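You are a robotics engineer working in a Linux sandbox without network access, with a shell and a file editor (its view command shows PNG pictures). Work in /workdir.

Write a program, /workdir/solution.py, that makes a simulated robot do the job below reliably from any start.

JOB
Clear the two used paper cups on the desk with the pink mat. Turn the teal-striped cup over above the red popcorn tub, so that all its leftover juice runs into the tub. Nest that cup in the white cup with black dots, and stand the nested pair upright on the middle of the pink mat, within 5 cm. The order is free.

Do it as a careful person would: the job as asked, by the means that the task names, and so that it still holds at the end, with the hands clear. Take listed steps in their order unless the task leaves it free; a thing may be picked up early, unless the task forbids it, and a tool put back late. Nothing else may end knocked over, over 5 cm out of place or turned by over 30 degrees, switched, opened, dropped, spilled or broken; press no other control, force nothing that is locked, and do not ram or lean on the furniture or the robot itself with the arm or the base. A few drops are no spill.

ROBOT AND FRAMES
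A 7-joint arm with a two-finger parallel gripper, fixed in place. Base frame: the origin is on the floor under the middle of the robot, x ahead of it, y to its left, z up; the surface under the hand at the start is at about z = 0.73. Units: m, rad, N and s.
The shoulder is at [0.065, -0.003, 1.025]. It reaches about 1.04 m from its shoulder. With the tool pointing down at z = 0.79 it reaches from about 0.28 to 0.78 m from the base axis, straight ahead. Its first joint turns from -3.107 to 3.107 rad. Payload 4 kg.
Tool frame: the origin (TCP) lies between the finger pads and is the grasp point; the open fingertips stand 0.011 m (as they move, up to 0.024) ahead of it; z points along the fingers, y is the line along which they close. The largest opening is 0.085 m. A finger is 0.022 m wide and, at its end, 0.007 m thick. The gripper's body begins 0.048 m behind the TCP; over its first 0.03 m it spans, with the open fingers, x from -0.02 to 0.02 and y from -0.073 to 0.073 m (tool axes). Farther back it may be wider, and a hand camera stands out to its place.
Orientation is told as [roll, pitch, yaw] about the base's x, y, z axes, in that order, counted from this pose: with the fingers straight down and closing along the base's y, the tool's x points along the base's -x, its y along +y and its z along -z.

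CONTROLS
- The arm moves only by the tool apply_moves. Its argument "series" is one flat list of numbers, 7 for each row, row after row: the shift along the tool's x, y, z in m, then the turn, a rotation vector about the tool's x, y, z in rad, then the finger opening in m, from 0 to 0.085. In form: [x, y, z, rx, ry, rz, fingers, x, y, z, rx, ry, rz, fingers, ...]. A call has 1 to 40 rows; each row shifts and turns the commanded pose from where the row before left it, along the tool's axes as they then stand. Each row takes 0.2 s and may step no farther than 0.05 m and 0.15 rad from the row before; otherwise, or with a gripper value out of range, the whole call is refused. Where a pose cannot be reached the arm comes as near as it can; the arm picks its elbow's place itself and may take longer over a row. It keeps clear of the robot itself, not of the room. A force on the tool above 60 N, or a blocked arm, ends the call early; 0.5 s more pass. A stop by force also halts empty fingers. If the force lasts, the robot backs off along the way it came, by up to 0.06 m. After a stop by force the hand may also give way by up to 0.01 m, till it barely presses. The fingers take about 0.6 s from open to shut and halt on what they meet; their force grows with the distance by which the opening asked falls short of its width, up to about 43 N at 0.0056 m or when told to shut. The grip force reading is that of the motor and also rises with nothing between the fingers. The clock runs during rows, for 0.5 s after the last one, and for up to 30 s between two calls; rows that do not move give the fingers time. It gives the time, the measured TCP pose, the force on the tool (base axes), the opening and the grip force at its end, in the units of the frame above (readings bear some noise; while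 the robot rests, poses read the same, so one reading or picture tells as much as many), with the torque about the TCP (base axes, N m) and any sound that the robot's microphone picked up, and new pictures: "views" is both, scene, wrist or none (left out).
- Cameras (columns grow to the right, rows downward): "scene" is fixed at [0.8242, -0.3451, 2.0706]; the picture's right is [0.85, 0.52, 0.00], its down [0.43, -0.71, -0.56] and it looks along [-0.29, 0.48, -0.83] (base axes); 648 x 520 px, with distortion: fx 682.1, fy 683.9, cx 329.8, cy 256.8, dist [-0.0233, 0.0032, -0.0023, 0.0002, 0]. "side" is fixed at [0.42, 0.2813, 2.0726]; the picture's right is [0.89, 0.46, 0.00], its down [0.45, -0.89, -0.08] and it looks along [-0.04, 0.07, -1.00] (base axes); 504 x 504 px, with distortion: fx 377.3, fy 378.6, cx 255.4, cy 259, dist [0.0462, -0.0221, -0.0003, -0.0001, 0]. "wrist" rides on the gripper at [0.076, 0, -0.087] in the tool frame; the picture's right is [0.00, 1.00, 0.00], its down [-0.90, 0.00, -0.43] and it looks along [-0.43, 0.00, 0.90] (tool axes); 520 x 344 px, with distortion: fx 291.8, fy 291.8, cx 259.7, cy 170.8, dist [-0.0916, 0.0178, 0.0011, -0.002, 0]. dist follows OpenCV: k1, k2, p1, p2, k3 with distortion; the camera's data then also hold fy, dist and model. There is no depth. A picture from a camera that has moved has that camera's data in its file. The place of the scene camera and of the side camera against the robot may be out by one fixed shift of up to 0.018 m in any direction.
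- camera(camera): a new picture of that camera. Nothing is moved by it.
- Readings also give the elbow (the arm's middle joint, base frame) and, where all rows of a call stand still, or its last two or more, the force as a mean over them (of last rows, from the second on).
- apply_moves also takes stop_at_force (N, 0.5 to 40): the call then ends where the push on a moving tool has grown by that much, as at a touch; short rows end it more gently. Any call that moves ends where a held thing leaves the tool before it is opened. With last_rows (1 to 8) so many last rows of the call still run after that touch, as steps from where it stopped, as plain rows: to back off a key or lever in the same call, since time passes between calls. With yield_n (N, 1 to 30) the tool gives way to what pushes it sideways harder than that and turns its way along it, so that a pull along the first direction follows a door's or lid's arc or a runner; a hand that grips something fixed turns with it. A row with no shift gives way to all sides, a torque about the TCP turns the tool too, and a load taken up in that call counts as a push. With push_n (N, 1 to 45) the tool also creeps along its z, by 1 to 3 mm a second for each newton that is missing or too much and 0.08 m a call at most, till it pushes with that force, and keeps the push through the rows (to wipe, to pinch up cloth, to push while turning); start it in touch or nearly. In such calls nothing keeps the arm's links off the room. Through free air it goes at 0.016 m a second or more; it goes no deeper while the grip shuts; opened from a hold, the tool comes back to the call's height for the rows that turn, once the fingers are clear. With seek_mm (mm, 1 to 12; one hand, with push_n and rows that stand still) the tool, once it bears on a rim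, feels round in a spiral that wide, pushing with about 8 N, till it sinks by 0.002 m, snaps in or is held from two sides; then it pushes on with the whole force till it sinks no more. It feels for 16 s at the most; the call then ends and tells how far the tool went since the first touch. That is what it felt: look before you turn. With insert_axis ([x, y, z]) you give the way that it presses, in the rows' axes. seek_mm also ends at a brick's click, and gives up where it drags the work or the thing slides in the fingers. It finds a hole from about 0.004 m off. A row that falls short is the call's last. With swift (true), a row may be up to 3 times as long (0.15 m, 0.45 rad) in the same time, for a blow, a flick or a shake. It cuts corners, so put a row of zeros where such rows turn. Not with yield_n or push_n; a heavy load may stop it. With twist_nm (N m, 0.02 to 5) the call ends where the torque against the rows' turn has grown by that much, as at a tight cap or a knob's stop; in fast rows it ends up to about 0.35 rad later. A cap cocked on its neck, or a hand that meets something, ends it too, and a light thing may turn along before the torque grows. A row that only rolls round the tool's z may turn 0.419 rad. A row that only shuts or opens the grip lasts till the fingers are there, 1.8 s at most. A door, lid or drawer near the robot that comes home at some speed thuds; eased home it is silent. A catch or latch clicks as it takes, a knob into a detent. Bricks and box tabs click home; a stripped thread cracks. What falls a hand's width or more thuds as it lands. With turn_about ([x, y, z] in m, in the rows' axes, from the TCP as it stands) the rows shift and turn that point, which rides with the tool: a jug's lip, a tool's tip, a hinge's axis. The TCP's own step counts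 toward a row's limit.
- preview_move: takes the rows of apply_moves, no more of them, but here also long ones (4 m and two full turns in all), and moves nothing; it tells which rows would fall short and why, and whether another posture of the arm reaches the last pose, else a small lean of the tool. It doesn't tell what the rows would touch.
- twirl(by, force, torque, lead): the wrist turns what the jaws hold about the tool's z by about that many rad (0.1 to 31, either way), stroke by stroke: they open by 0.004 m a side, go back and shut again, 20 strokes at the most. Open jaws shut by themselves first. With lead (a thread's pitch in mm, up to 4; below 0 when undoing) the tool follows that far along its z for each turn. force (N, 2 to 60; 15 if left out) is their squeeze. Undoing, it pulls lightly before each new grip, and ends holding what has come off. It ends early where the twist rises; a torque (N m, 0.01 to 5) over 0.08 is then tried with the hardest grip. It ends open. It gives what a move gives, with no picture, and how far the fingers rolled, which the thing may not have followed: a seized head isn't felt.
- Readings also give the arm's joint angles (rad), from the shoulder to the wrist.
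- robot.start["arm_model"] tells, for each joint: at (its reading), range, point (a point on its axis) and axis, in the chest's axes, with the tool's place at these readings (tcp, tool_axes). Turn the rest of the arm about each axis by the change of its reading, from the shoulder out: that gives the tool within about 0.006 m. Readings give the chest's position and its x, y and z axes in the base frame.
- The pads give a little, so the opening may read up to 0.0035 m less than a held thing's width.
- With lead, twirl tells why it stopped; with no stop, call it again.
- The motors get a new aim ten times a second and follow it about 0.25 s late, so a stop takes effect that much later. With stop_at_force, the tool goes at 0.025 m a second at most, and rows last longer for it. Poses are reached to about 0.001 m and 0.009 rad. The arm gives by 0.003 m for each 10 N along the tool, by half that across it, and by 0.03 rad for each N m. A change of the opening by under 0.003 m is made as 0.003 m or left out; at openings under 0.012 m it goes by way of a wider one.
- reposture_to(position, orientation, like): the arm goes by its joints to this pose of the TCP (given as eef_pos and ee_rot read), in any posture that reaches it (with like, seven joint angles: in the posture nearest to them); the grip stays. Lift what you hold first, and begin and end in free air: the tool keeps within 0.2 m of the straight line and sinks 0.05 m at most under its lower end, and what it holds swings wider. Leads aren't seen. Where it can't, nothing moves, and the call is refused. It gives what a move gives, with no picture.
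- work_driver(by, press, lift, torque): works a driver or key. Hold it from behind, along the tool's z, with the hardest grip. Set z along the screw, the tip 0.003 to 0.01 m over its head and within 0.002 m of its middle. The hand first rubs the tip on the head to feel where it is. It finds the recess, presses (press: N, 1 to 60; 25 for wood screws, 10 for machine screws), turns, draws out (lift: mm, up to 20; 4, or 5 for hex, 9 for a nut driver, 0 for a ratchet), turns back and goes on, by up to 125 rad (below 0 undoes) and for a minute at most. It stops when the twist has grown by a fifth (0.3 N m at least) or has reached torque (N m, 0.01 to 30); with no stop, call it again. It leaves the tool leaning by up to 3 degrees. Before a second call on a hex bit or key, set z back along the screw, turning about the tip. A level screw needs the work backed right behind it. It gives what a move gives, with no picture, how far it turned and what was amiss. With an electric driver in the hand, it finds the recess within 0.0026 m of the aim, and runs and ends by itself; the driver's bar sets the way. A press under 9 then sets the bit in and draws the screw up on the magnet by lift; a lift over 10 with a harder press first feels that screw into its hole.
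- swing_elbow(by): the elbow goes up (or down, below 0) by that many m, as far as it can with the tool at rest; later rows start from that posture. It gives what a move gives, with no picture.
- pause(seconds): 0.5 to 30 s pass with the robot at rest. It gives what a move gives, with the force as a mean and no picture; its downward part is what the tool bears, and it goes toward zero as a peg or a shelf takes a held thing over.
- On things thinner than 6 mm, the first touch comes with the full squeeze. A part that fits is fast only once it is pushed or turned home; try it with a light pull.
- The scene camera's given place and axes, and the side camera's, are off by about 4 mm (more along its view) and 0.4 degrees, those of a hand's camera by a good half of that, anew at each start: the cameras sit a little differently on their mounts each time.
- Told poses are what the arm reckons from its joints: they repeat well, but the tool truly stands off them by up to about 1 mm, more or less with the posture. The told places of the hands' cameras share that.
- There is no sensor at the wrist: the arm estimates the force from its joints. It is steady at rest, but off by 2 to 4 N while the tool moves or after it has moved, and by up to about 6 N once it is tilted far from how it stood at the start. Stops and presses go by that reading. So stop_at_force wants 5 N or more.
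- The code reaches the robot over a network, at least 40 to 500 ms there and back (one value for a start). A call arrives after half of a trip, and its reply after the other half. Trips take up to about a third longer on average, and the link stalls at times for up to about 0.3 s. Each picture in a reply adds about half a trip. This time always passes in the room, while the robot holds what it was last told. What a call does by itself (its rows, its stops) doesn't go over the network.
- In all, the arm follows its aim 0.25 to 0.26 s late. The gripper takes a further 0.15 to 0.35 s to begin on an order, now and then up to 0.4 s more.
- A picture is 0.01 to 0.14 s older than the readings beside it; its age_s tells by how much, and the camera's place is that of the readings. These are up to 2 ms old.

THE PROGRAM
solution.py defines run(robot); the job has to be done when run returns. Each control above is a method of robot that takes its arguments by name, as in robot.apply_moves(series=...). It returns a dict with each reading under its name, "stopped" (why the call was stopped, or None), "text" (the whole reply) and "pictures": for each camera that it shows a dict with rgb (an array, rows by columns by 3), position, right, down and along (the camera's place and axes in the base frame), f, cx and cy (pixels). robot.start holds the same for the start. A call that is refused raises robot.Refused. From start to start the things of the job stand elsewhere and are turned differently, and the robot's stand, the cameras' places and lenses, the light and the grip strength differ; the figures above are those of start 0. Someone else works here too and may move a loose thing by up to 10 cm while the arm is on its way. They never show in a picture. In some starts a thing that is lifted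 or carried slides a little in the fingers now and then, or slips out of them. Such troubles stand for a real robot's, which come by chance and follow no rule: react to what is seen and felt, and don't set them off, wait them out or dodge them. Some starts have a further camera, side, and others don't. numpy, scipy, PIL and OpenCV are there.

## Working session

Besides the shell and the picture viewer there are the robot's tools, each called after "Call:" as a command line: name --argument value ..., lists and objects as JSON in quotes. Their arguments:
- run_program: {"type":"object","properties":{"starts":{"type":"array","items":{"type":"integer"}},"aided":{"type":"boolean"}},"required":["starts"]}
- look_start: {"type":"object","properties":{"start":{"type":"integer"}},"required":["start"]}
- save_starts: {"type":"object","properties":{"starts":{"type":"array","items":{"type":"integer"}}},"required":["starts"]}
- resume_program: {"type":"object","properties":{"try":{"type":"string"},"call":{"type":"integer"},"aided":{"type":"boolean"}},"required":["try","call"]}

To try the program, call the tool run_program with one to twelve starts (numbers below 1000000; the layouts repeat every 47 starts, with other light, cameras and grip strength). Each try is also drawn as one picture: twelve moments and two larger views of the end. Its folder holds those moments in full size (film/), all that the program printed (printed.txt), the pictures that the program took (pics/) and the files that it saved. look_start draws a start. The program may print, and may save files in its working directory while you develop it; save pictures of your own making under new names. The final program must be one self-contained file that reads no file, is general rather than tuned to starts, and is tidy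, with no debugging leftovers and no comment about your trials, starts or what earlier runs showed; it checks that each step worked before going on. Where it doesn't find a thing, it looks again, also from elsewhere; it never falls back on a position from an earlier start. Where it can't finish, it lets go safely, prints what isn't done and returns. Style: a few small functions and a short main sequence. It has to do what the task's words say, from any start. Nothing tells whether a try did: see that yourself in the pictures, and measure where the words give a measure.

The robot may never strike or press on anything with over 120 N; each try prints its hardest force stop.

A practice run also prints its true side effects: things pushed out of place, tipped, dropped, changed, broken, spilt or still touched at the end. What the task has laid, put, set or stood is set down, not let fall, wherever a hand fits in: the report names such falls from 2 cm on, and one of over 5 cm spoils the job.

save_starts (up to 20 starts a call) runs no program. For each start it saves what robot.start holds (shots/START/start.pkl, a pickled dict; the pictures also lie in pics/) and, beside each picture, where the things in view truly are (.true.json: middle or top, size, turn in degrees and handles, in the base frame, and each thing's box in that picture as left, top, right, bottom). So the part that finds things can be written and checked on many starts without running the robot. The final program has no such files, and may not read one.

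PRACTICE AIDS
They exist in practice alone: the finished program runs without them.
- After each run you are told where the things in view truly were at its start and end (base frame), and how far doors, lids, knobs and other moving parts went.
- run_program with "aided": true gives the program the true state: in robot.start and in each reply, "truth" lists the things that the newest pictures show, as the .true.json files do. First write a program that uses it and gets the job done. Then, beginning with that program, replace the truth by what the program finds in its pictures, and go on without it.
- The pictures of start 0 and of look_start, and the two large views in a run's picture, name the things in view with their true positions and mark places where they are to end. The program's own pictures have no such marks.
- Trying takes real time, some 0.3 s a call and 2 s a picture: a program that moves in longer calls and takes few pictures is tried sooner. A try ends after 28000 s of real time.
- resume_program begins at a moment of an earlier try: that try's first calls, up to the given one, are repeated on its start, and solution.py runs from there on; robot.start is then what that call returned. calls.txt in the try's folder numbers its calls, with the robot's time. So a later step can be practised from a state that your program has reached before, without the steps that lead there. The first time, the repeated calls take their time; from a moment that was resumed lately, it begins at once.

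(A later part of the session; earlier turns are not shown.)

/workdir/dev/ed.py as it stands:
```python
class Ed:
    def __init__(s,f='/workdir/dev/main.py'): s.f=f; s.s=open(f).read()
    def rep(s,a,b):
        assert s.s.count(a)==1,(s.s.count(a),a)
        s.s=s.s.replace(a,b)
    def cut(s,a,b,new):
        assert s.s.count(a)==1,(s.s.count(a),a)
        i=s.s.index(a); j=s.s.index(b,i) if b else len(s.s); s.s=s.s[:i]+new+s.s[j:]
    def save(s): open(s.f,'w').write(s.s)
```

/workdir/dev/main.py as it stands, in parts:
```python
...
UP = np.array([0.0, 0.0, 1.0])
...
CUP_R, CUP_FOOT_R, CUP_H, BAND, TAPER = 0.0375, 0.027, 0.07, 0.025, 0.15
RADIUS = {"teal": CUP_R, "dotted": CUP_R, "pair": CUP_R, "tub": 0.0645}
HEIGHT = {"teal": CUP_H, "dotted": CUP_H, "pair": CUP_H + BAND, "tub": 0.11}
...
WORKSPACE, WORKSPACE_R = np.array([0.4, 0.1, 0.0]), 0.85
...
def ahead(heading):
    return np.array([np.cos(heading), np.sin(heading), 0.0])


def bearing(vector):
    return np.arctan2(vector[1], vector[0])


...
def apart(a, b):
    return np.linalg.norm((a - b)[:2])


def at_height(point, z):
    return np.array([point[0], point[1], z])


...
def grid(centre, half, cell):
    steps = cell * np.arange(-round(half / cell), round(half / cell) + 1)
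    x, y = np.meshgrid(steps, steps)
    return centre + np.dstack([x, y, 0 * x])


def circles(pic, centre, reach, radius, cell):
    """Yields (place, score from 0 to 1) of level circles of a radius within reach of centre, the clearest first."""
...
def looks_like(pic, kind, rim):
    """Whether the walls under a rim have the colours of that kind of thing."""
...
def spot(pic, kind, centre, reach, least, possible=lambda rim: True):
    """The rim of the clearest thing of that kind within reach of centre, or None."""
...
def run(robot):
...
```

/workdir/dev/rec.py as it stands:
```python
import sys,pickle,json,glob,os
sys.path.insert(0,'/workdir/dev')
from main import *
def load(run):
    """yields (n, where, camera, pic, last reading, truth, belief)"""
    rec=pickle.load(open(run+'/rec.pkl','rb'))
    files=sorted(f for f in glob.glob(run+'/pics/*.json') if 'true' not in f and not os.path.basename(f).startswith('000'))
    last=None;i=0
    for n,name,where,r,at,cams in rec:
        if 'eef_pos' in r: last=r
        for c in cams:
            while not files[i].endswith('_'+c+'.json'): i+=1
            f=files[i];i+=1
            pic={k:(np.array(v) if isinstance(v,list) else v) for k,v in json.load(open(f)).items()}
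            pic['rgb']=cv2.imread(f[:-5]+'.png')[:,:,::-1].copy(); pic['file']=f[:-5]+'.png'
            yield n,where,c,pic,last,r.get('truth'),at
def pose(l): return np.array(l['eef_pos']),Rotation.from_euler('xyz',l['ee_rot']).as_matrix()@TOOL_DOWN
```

View /workdir/dev/m.png

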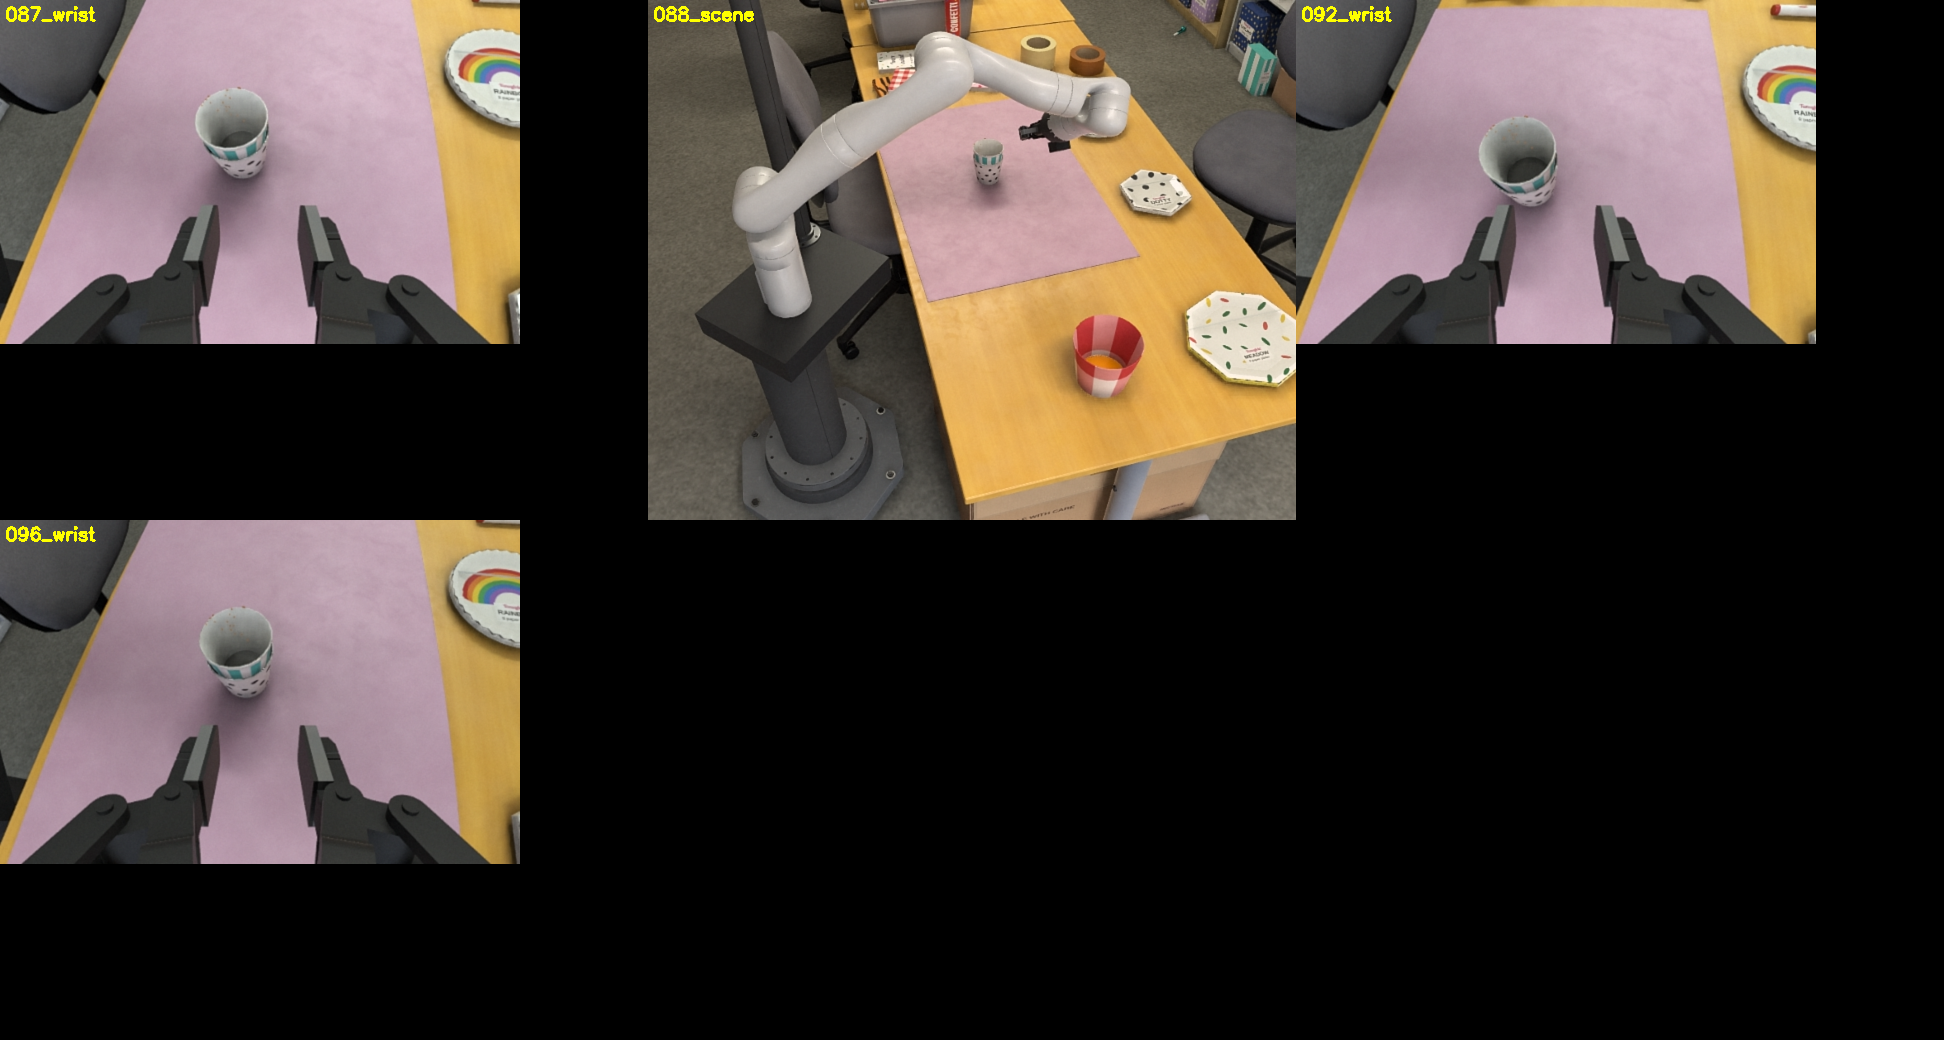

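```bash
cd /workdir/dev && python3 - <<'E'
from ed import Ed
e=Ed()
e.cut("def colours(pic, points)","def grid(",'''def pixels(pic, points):
    """Column and row, as a complex number, at which a picture shows base-frame points; -9 outside of it."""
    x, y, z = np.moveaxis((points - pic["position"]) @ np.c_[pic["right"], pic["down"], pic["along"]], -1, 0)
    x, y = x / np.maximum(z, 1e-3), y / np.maximum(z, 1e-3)
    k1, k2, p1, p2, k3 = pic.get("dist", np.zeros(5))
    s = np.minimum(x * x + y * y, 2.0)
    k = 1 + s * (k1 + s * (k2 + s * k3))
    u = pic["cx"] + pic["f"] * (x * k + 2 * p1 * x * y + p2 * (s + 2 * x * x))
    v = pic["cy"] + pic.get("fy", pic["f"]) * (y * k + 2 * p2 * x * y + p1 * (s + 2 * y * y))
    return np.where(s < 2, u + 1j * v, np.nan)


def sample(image, places):
    """An image's values at a grid of pixel places; NaN outside of it."""
    places = np.nan_to_num(places, nan=-9)
    return cv2.remap(np.float32(image), np.float32(places.real), np.float32(places.imag), cv2.INTER_LINEAR,
                     borderValue=[np.nan] * 4)


def colours(pic, points):
    return sample(pic["rgb"], pixels(pic, points)) + 1


def edges(rgb, blur):
    """Each pixel's edge as a complex number: up to 1 in size, and at twice the angle of the edge's normal."""
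    shades = np.log(cv2.GaussianBlur(np.float32(rgb), (0, 0), blur) + 20)
    shades = shades @ np.float32([[1, 1.5, 1], [1, -1.5, 1], [1, 0, -2]]) / 2
    slope = np.nan_to_num(cv2.Sobel(shades, -1, 1, 0) + 1j * cv2.Sobel(shades, -1, 0, 1)) / 8
    return (slope ** 2).sum(2) / ((abs(slope) ** 2).sum(2) + (0.024 / blur) ** 2)


''')
e.rep("as a complex number, at which a picture shows base-frame points; -9 outside of it.","as one complex number, at which a picture shows base-frame points.")
e.cut("    top_view = np.log","    x, y, _ = np.moveaxis(grid(np.zeros","    edge = edges(colours(pic, points), 0.8)\n")
e.rep("def wall(pic",'''def outlines(eye, rims, axes, height):
    """The lines that upright or lying cups show to an eye: the rim, the foot and the two flanks of each."""
    rims, axes, t = rims[:, None, None], axes[:, None, None], np.linspace(0, 1, 17)[:, None]
    above = np.sum((eye - rims) * axes, axis=3, keepdims=True)
    across = eye - rims - above * axes
    distance = np.linalg.norm(across, axis=3, keepdims=True)
    flank = np.arccos(np.clip((CUP_R + TAPER * above) / distance, -1, 0.9))
    angle = np.concatenate([np.where(above > 0, np.pi, flank) * (2 * t - 1),
                            np.where(above < -height, np.pi, flank) * (2 * t - 1), flank + 0 * t, -flank + 0 * t], axis=1)
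    down = np.array([0 * t, 1 + 0 * t, t, t])
    depth = CUP_H * down + (height - CUP_H) * (down > 0)
    outwards = (np.cos(angle) * across + np.sin(angle) * np.cross(axes, across)) / distance
    return rims - depth * axes + (CUP_R + (CUP_FOOT_R - CUP_R) * down) * outwards


def fit_cup(pic, rims, axes, height, tolerance):
    """Rim, axis and score (up to 1) of that one of the given cups whose outline lies best on the picture's edges."""
    edge = edges(pic["rgb"], max(tolerance * pic["f"] / np.linalg.norm(rims[0] - pic["position"]), 0.8))
    lines = pixels(pic, outlines(pic["position"], rims, axes, height))
    pieces, middles = (x.reshape(len(rims), -1) for x in (np.diff(lines), lines[..., 1:] - np.diff(lines) / 2))
    under = sample(edge.real, middles) + 1j * sample(edge.imag, middles)
    score = np.nansum(-(under * np.exp(-2j * np.angle(pieces))).real * abs(pieces), 1) / (np.nansum(abs(pieces), 1) + 1)
    return rims[score.argmax()], axes[score.argmax()], score.max()


def wall(pic''')
e.save()
E
cat > t15.py <<'E'
# outline scores for true and false candidates in recorded pictures
from rec import *
import sys,itertools,pickle,time
from multiprocessing import Pool
def one(run):
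    out=[]
    for n,w,c,pic,l,T,at in load(run):
        if not T or not ('look' in w or 'views' in w): continue
        cups=[np.array(t['centre'])+.035*UP for t in T if t['name']=='treat cup' and t['tilt']<3 and t['centre'][2]<.8]
        pair=any(c_[2]>.82 for c_ in cups)
        kind='pair' if pair else 'dotted'; H=HEIGHT[kind]
        if pair: cups=[c_ for c_ in cups if c_[2]>.82]
        centre=at_height(WORKSPACE,.732+H)
        for rim,s in itertools.islice(circles(pic,centre,WORKSPACE_R,CUP_R,.003),8):
            if s<.35: break
            rims=grid(rim,.02,.002).reshape(-1,3)
            r,_,o=fit_cup(pic,rims,UP+0*rims,H,.002)
            d=min([apart(r,c_) for c_ in cups]+[9]); d0=min([apart(rim,c_) for c_ in cups]+[9])
            like=[looks_like(pic,k,r) for k in (('pair',) if pair else ('teal','dotted'))]
            out.append((run[8:],n,c,kind,'look' in w,d0,d,s,o,any(like),r,apart(r,pose(l)[0]) if l else 9))
    return out
if __name__=='__main__':
    with Pool(4) as p: R=sum(p.map(one,sys.argv[1:]),[])
    pickle.dump(R,open('t15.pkl','wb'))
E
nproc; time python3 t15.py ../runs/023_start* ../runs/022_start14 ../runs/014_start{4,6,7,11,12} 2>&1 | tail -5; cat > t15b.py <<'E'
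import pickle,numpy as np
R=pickle.load(open('t15.pkl','rb'))
P=lambda x: np.round(np.percentile(x,[0,2,10,50,90,98,100]),2) if len(x) else None
for c in ('wrist','scene','side'):
  for kind in ('dotted','pair'):
    S=[r for r in R if r[2]==c and r[3]==kind]
    t=[r for r in S if r[6]<.035 and r[9]]; f=[r for r in S if r[6]>.04 and r[9]]
    print(c,kind,'true',len(t),'not like',len([r for r in S if r[6]<.035 and not r[9]]),'false',len(f))
    if t: print('  true circle',P([r[7] for r in t]),'outline',P([r[8] for r in t]),'\n   err0',P([1000*r[5] for r in t]),'err',P([1000*r[6] for r in t]))
    if f: print('  false circle',P([r[7] for r in f]),'outline',P([r[8] for r in f]))
E
python3 t15b.py
```

```text
2
wrist dotted true 87 not like 3 false 80
  true circle [0.39 0.47 0.64 0.77 0.9  0.92 0.92] outline [0.46 0.54 0.68 0.85 0.93 0.95 0.96] 
   err0 [ 1.    1.    1.    3.    4.68  8.26 33.54] err [ 1.    1.    1.41  3.16  5.1   8.84 32.02]
  false circle [0.35 0.35 0.35 0.39 0.6  0.65 0.7 ] outline [0.15 0.18 0.22 0.29 0.62 0.84 0.84]
wrist pair true 35 not like 5 false 2
  true circle [0.57 0.57 0.58 0.65 0.73 0.75 0.75] outline [0.61 0.62 0.63 0.67 0.74 0.78 0.78] 
   err0 [ 1.    1.    1.    3.16 14.65 15.52 15.52] err [0.   0.68 1.   2.24 5.   6.23 6.71]
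  false circle [0.35 0.35 0.35 0.35 0.36 0.36 0.36] outline [0.26 0.26 0.26 0.26 0.27 0.27 0.27]
scene dotted true 254 not like 30 false 278
  true circle [0.39 0.53 0.67 0.83 0.9  0.92 0.93] outline [0.3  0.52 0.62 0.8  0.89 0.93 0.93] 
   err0 [ 2.    4.47  5.83 13.6  20.88 32.45 44.94] err [ 2.83  3.    4.12 11.85 19.21 27.82 34.13]
  false circle [0.4  0.41 0.43 0.5  0.58 0.6  0.65] outline [0.15 0.17 0.25 0.33 0.45 0.57 0.6 ]
scene pair true 32 not like 5 false 0
  true circle [0.51 0.51 0.52 0.67 0.73 0.77 0.77] outline [0.49 0.49 0.52 0.59 0.63 0.64 0.65] 
   err0 [ 6.32  6.32 12.17 24.94 35.81 35.81 35.81] err [ 4.    5.03 10.69 23.01 33.02 33.64 34.67]
side dotted true 0 not like 2 false 3
  false circle [0.39 0.39 0.4  0.42 0.49 0.51 0.51] outline [0.4  0.4  0.42 0.49 0.5  0.51 0.51]
side pair true 0 not like 0 false 0
real	4m29.333s
user	8m24.142s
sys	0m19.334s
```

```bash
cd /workdir/dev && python3 - <<'E'
import pickle,numpy as np
R=pickle.load(open('t15.pkl','rb'))
for r in R:
    if r[9] and ((r[6]>.04 and r[8]>.5) or (r[6]<.035 and r[8]<.58 and r[3]=='dotted')) or (not r[9] and r[6]<.035 and r[2]=='wrist'):
        print(r[0],r[1],r[2],r[3],'d%.3f circ%.2f out%.2f like%d'%(r[6],r[7],r[8],r[9]),np.round(r[10],2),'hand%.2f'%r[11])
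E
```

```text
023_start0 31 scene dotted d0.027 circ0.70 out0.57 like1 [0.21 0.68 0.8 ] hand0.86
023_start0 35 scene dotted d0.027 circ0.69 out0.56 like1 [0.21 0.68 0.8 ] hand0.68
023_start0 35 scene dotted d0.319 circ0.56 out0.60 like1 [ 0.64 -0.01  0.8 ] hand0.15
023_start1 21 scene dotted d0.018 circ0.39 out0.54 like1 [0.69 0.4  0.8 ] hand0.15
023_start1 39 scene dotted d0.021 circ0.53 out0.54 like1 [0.23 0.64 0.8 ] hand0.18
023_start1 83 scene dotted d0.019 circ0.56 out0.45 like1 [0.23 0.64 0.8 ] hand0.18
023_start1 86 wrist dotted d0.002 circ0.39 out0.52 like1 [0.24 0.62 0.8 ] hand0.37
023_start1 87 scene dotted d0.023 circ0.76 out0.52 like1 [0.23 0.64 0.8 ] hand0.39
023_start10 10 scene dotted d0.016 circ0.51 out0.30 like1 [0.63 0.45 0.8 ] hand0.14
023_start13 26 scene dotted d0.014 circ0.58 out0.53 like1 [0.18 0.69 0.8 ] hand0.15
023_start13 31 scene dotted d0.014 circ0.59 out0.53 like1 [0.18 0.69 0.8 ] hand0.81
023_start13 35 scene dotted d0.015 circ0.61 out0.54 like1 [0.18 0.68 0.8 ] hand0.59
023_start13 52 scene dotted d0.013 circ0.59 out0.53 like1 [0.18 0.69 0.8 ] hand0.13
023_start13 52 scene dotted d0.183 circ0.58 out0.55 like1 [0.14 0.52 0.8 ] hand0.04
023_start3 8 wrist dotted d0.049 circ0.39 out0.53 like1 [ 0.62 -0.27  0.8 ] hand0.12
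023_start3 73 wrist dotted d0.116 circ0.38 out0.61 like1 [0.43 0.18 0.8 ] hand0.05
023_start3 85 wrist pair d0.033 circ0.38 out0.45 like0 [0.5  0.25 0.83] hand0.13
023_start3 89 wrist pair d0.032 circ0.37 out0.47 like0 [0.5  0.25 0.83] hand0.13
023_start5 9 wrist dotted d0.006 circ0.49 out0.47 like0 [0.63 0.36 0.8 ] hand0.17
023_start5 56 wrist dotted d0.122 circ0.35 out0.54 like1 [0.17 0.54 0.8 ] hand0.03
023_start8 1 scene dotted d0.171 circ0.50 out0.57 like1 [0.7  0.16 0.8 ] hand9.00
023_start8 2 scene dotted d0.171 circ0.51 out0.56 like1 [0.7  0.16 0.8 ] hand9.00
023_start8 3 scene dotted d0.171 circ0.50 out0.57 like1 [0.7  0.16 0.8 ] hand9.00
023_start8 4 scene dotted d0.171 circ0.51 out0.57 like1 [0.7  0.16 0.8 ] hand9.00
023_start8 10 scene dotted d0.171 circ0.51 out0.58 like1 [0.7  0.16 0.8 ] hand0.20
023_start8 29 scene dotted d0.261 circ0.51 out0.55 like1 [0.7  0.16 0.8 ] hand0.51
023_start8 34 scene dotted d0.029 circ0.56 out0.52 like1 [0.19 0.62 0.8 ] hand0.62
023_start8 34 scene dotted d0.261 circ0.51 out0.57 like1 [0.7  0.16 0.8 ] hand0.16
023_start8 39 scene dotted d0.029 circ0.56 out0.52 like1 [0.19 0.62 0.8 ] hand0.89
023_start8 39 scene dotted d0.261 circ0.51 out0.57 like1 [0.7  0.16 0.8 ] hand0.41
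023_start8 60 scene dotted d0.034 circ0.42 out0.47 like1 [0.19 0.62 0.8 ] hand0.17
023_start8 89 wrist pair d0.030 circ0.38 out0.45 like0 [0.23 0.58 0.83] hand0.13
023_start8 116 wrist pair d0.030 circ0.37 out0.46 like0 [0.23 0.58 0.83] hand0.13
023_start9 80 scene dotted d0.168 circ0.57 out0.55 like1 [0.2  0.46 0.8 ] hand0.04
022_start14 1 scene dotted d0.028 circ0.51 out0.36 like1 [0.42 0.19 0.8 ] hand9.00
022_start14 3 scene dotted d0.028 circ0.51 out0.36 like1 [0.42 0.19 0.8 ] hand9.00
022_start14 26 scene dotted d0.554 circ0.53 out0.52 like1 [-0.02 -0.18  0.8 ] hand0.67
022_start14 26 scene dotted d0.788 circ0.48 out0.56 like1 [-0.34 -0.06  0.8 ] hand0.78
022_start14 51 scene dotted d0.224 circ0.65 out0.57 like1 [0.22 0.36 0.8 ] hand0.07
022_start14 51 scene dotted d0.847 circ0.48 out0.56 like1 [-0.34 -0.06  0.8 ] hand0.77
022_start14 58 scene dotted d0.854 circ0.49 out0.56 like1 [-0.35 -0.07  0.8 ] hand0.90
022_start14 63 scene dotted d0.778 circ0.48 out0.51 like1 [-0.3  -0.01  0.8 ] hand0.75
014_start4 9 wrist dotted d0.536 circ0.67 out0.64 like1 [1.02 0.54 0.8 ] hand0.61
014_start4 16 wrist dotted d0.604 circ0.70 out0.59 like1 [1.02 0.53 0.8 ] hand0.61
014_start4 16 wrist dotted d0.004 circ0.67 out0.89 like0 [0.48 0.24 0.8 ] hand0.03
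014_start4 19 side dotted d0.280 circ0.51 out0.51 like1 [0.08 0.02 0.8 ] hand0.46
014_start4 21 wrist dotted d0.004 circ0.96 out0.94 like0 [0.48 0.24 0.8 ] hand0.10
014_start4 25 wrist dotted d0.032 circ0.47 out0.46 like1 [0.32 0.18 0.8 ] hand0.20
014_start4 86 wrist dotted d0.192 circ0.63 out0.84 like1 [0.24 0.45 0.8 ] hand0.01
014_start4 112 wrist dotted d0.188 circ0.62 out0.84 like1 [0.24 0.46 0.8 ] hand0.02
014_start6 31 scene dotted d0.057 circ0.43 out0.51 like1 [0.1 0.7 0.8] hand0.16
014_start6 37 scene dotted d0.513 circ0.54 out0.55 like1 [ 0.19 -0.33  0.8 ] hand0.55
014_start6 65 wrist dotted d0.183 circ0.63 out0.84 like1 [0.21 0.49 0.8 ] hand0.02
014_start6 66 scene dotted d0.265 circ0.63 out0.55 like1 [0.27 0.43 0.8 ] hand0.07
014_start7 70 wrist dotted d0.187 circ0.62 out0.84 like1 [0.27 0.48 0.8 ] hand0.01
014_start7 100 wrist dotted d0.188 circ0.62 out0.81 like1 [0.27 0.48 0.8 ] hand0.01
014_start11 10 wrist dotted d0.003 circ0.57 out0.56 like1 [0.5  0.26 0.8 ] hand0.15
014_start11 37 wrist dotted d0.542 circ0.59 out0.52 like1 [0.93 0.59 0.8 ] hand0.62
014_start11 38 scene dotted d0.198 circ0.50 out0.55 like1 [0.6  0.09 0.8 ] hand0.28
014_start11 65 wrist dotted d0.190 circ0.60 out0.82 like1 [0.25 0.44 0.8 ] hand0.01
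014_start12 33 wrist dotted d0.004 circ0.47 out0.55 like1 [0.21 0.58 0.8 ] hand0.55
014_start12 56 wrist dotted d0.187 circ0.60 out0.82 like1 [0.28 0.41 0.8 ] hand0.01
014_start12 71 wrist pair d0.017 circ0.57 out0.62 like0 [0.22 0.57 0.83] hand0.09
```

```bash
cd /workdir/dev && python3 - <<'E'
from ed import Ed
e=Ed()
e.cut("def spot(pic","def pink_area",'''def spot(pic, kind, centre, reach, least, possible):
    """The rim of the clearest standing thing of that kind at a possible place within reach of centre, or None."""
    for rim, score in circles(pic, centre, reach, RADIUS[kind], 0.003):
        if score < least - 0.12:
            return None
        if kind != "tub" and possible(rim):
            rims = grid(rim, 0.02, 0.002).reshape(-1, 3)
            rim, _, outline = fit_cup(pic, rims, UP + 0 * rims, HEIGHT[kind], 0.002)
            score = (score + outline) / 2
        if score > least and possible(rim) and looks_like(pic, kind, rim):
            return next(circles(pic, rim, 0.005, RADIUS[kind], 0.0007), (rim,))[0]


def lying_axis(heading):
    """The axis, from foot to mouth, of a cup that lies on its side."""
    return np.cos(TAPER) * ahead(heading) + np.sin(TAPER) * UP


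def fit_lying(pic, middle):
    """Rim, axis and score of the lying cup that best fits the picture, its middle near the given one."""
    heading = 0.0
    for reach, cell, turns in ((0.024, 0.004, np.linspace(-3, 3, 23)), (0.006, 0.001, np.linspace(-0.2, 0.2, 11))):
        middles = grid(middle, reach, cell).reshape(-1, 3)
        axes = np.repeat([lying_axis(heading + angle) for angle in turns], len(middles), axis=0)
        rim, axis, score = fit_cup(pic, np.tile(middles, (len(turns), 1)) + CUP_H / 2 * axes, axes, CUP_H, 0.0017)
        middle, heading = rim - CUP_H / 2 * axis, bearing(axis)
    return rim, axis, score


''')
e.save()
E
cat > t16.py <<'E'
from rec import *
import sys,itertools,pickle,time
from multiprocessing import Pool
def one(run):
    out=[]; seen=set()
    for n,w,c,pic,l,T,at in load(run):
        if not T: continue
        ly=[t for t in T if t['name']=='treat cup' and 70<t['tilt']<95]
        if not ly or l is None: continue
        m=np.array(ly[0]['centre']); key=(c,tuple(np.round(pic['position'],2)),tuple(np.round(m,2)))
        if key in seen or len(seen)>16: continue
        seen.add(key)
        uv=pixels(pic,m[None])[0]; vis=20<uv.real<pic['rgb'].shape[1]-20 and 20<uv.imag<pic['rgb'].shape[0]-20
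        F=[]
        for i,(mid,s) in enumerate(itertools.islice(circles(pic,at_height(m,.764),.45,.036,.003),8)):
            r,a,o=fit_lying(pic,mid); F.append((o,i,s,apart(r-.035*a,m),r,a))
        F.sort(key=lambda f:-f[0])
        print(run[8:],n,c,'vis%d'%vis,'yaw',ly[0]['yaw'],' | '.join('o%.2f #%d s%.2f d%3.0f h%4.0f'%(o,i,s,1000*d,np.degrees(bearing(a))) for o,i,s,d,r,a in F[:3]),flush=True)
        if vis:
            im=cv2.resize(pic['rgb'][:,:,::-1],None,fx=2,fy=2); o,i,s,d,r,a=F[0]
            for z in pixels(pic,outlines(pic['position'],r[None],a[None],CUP_H)).ravel():
                if np.isfinite(z): cv2.circle(im,(int(2*z.real+.5),int(2*z.imag+.5)),1,(0,0,255),-1)
            im=cv2.getRectSubPix(im,(260,260),(2*uv.real,2*uv.imag)); cv2.putText(im,'%s %d %.2f'%(run[-3:],n,o),(3,16),0,.6,(0,255,255),2); out.append(im)
    return out
if __name__=='__main__':
    with Pool(2) as p: R=sum(p.map(one,sys.argv[1:]),[])[:42]
    R+=[R[0]*0]*(-len(R)%7)
    cv2.imwrite('m.png',np.vstack([np.hstack(R[i:i+7]) for i in range(0,len(R),7)]))
E
time python3 t16.py ../runs/014_start{5,9,10,13} ../runs/020_start3 2>&1 | grep vis1
```

```text
014_start9 71 scene vis1 yaw 27.0 o0.73 #6 s0.40 d 17 h -67 | o0.58 #2 s0.52 d380 h-170 | o0.53 #0 s0.67 d244 h 123
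014_start5 79 scene vis1 yaw -3.0 o0.84 #1 s0.43 d  9 h-130 | o0.56 #4 s0.37 d267 h -51 | o0.45 #0 s0.50 d299 h  34
014_start9 72 side vis1 yaw 27.0 o0.59 #1 s0.72 d322 h -36 | o0.53 #0 s0.75 d369 h -51 | o0.51 #6 s0.37 d152 h -83
014_start5 80 side vis1 yaw -3.0 o0.82 #1 s0.56 d  2 h-130 | o0.58 #2 s0.49 d375 h-170 | o0.56 #3 s0.44 d229 h  18
014_start9 74 wrist vis1 yaw 27.0 o0.54 #0 s0.82 d378 h-143 | o0.52 #2 s0.45 d  1 h -67 | o0.48 #6 s0.32 d406 h -49
014_start5 82 wrist vis1 yaw -3.0 o0.71 #1 s0.64 d  5 h-132 | o0.57 #7 s0.33 d167 h-136 | o0.54 #0 s0.86 d292 h  51
014_start9 78 wrist vis1 yaw 27.0 o0.81 #1 s0.48 d  1 h -65 | o0.49 #7 s0.33 d250 h -13 | o0.48 #2 s0.44 d376 h  78
014_start5 86 wrist vis1 yaw -3.0 o0.91 #0 s0.56 d  3 h-127 | o0.49 #2 s0.47 d264 h  54 | o0.46 #3 s0.41 d341 h  24
014_start9 82 wrist vis1 yaw 27.0 o0.55 #0 s0.79 d290 h  65 | o0.54 #1 s0.58 d258 h 165 | o0.49 #2 s0.34 d 64 h  11
014_start5 90 wrist vis1 yaw -3.0 o0.83 #2 s0.55 d  4 h-127 | o0.58 #3 s0.39 d 23 h -34 | o0.56 #1 s0.55 d337 h 165
014_start10 20 wrist vis1 yaw -65.0 o0.56 #0 s0.50 d275 h -87 | o0.52 #2 s0.38 d 15 h-156 | o0.50 #6 s0.33 d268 h -47
014_start10 22 wrist vis1 yaw 91.0 o0.87 #5 s0.38 d  3 h 176 | o0.54 #0 s0.49 d165 h-101 | o0.48 #2 s0.42 d457 h -51
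014_start10 24 wrist vis1 yaw 93.0 o0.65 #4 s0.39 d  7 h 179 | o0.54 #0 s0.49 d165 h -98 | o0.48 #7 s0.34 d153 h -47
014_start10 30 scene vis1 yaw 92.0 o0.52 #4 s0.44 d421 h-119 | o0.51 #2 s0.47 d180 h -90 | o0.48 #0 s0.49 d331 h-134
014_start13 81 scene vis1 yaw -66.0 o0.74 #0 s0.61 d 22 h-161 | o0.65 #2 s0.51 d  8 h -63 | o0.52 #5 s0.44 d359 h   0
014_start10 31 side vis1 yaw 92.0 o0.82 #0 s0.57 d  4 h 172 | o0.47 #2 s0.46 d366 h-154 | o0.43 #7 s0.35 d236 h 163
014_start13 82 side vis1 yaw -66.0 o0.59 #1 s0.73 d 22 h  29 | o0.57 #3 s0.59 d313 h -49 | o0.51 #2 s0.68 d267 h -27
014_start13 84 wrist vis1 yaw -66.0 o0.87 #1 s0.58 d  3 h-165 | o0.57 #0 s0.81 d249 h 107 | o0.43 #5 s0.32 d 96 h  58
014_start13 88 wrist vis1 yaw -66.0 o0.87 #1 s0.60 d  2 h-163 | o0.54 #3 s0.51 d410 h 123 | o0.54 #4 s0.46 d321 h -56
014_start13 92 wrist vis1 yaw -66.0 o0.84 #2 s0.55 d  3 h-165 | o0.58 #1 s0.55 d394 h 165 | o0.51 #0 s0.71 d409 h  65
020_start3 20 wrist vis1 yaw 177.0 o0.51 #2 s0.37 d242 h 161 | o0.49 #7 s0.30 d447 h  76 | o0.47 #0 s0.47 d 26 h-156
020_start3 27 scene vis1 yaw 177.0 o0.80 #1 s0.52 d  7 h  83 | o0.57 #0 s0.70 d228 h -29 | o0.54 #2 s0.47 d436 h  16
020_start3 40 wrist vis1 yaw 177.0 o0.89 #1 s0.55 d  8 h  83 | o0.58 #2 s0.49 d216 h -94 | o0.57 #0 s0.77 d221 h -31
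020_start3 42 wrist vis1 yaw 177.0 o0.54 #5 s0.31 d  6 h  83 | o0.46 #0 s0.37 d223 h -74 | o0.43 #1 s0.36 d473 h 100
020_start3 52 wrist vis1 yaw 177.0 o0.92 #1 s0.59 d  5 h  83 | o0.70 #0 s0.94 d214 h  91 | o0.55 #5 s0.36 d342 h  91
020_start3 54 wrist vis1 yaw 177.0 o0.72 #0 s0.63 d  4 h  87 | o0.48 #4 s0.40 d 82 h  78 | o0.47 #3 s0.41 d154 h-107
020_start3 56 wrist vis1 yaw 177.0 o0.64 #2 s0.43 d  6 h  80 | o0.58 #3 s0.42 d442 h 114 | o0.53 #0 s0.69 d208 h   0
real	2m42.872s
user	4m17.207s
sys	0m27.324s
```

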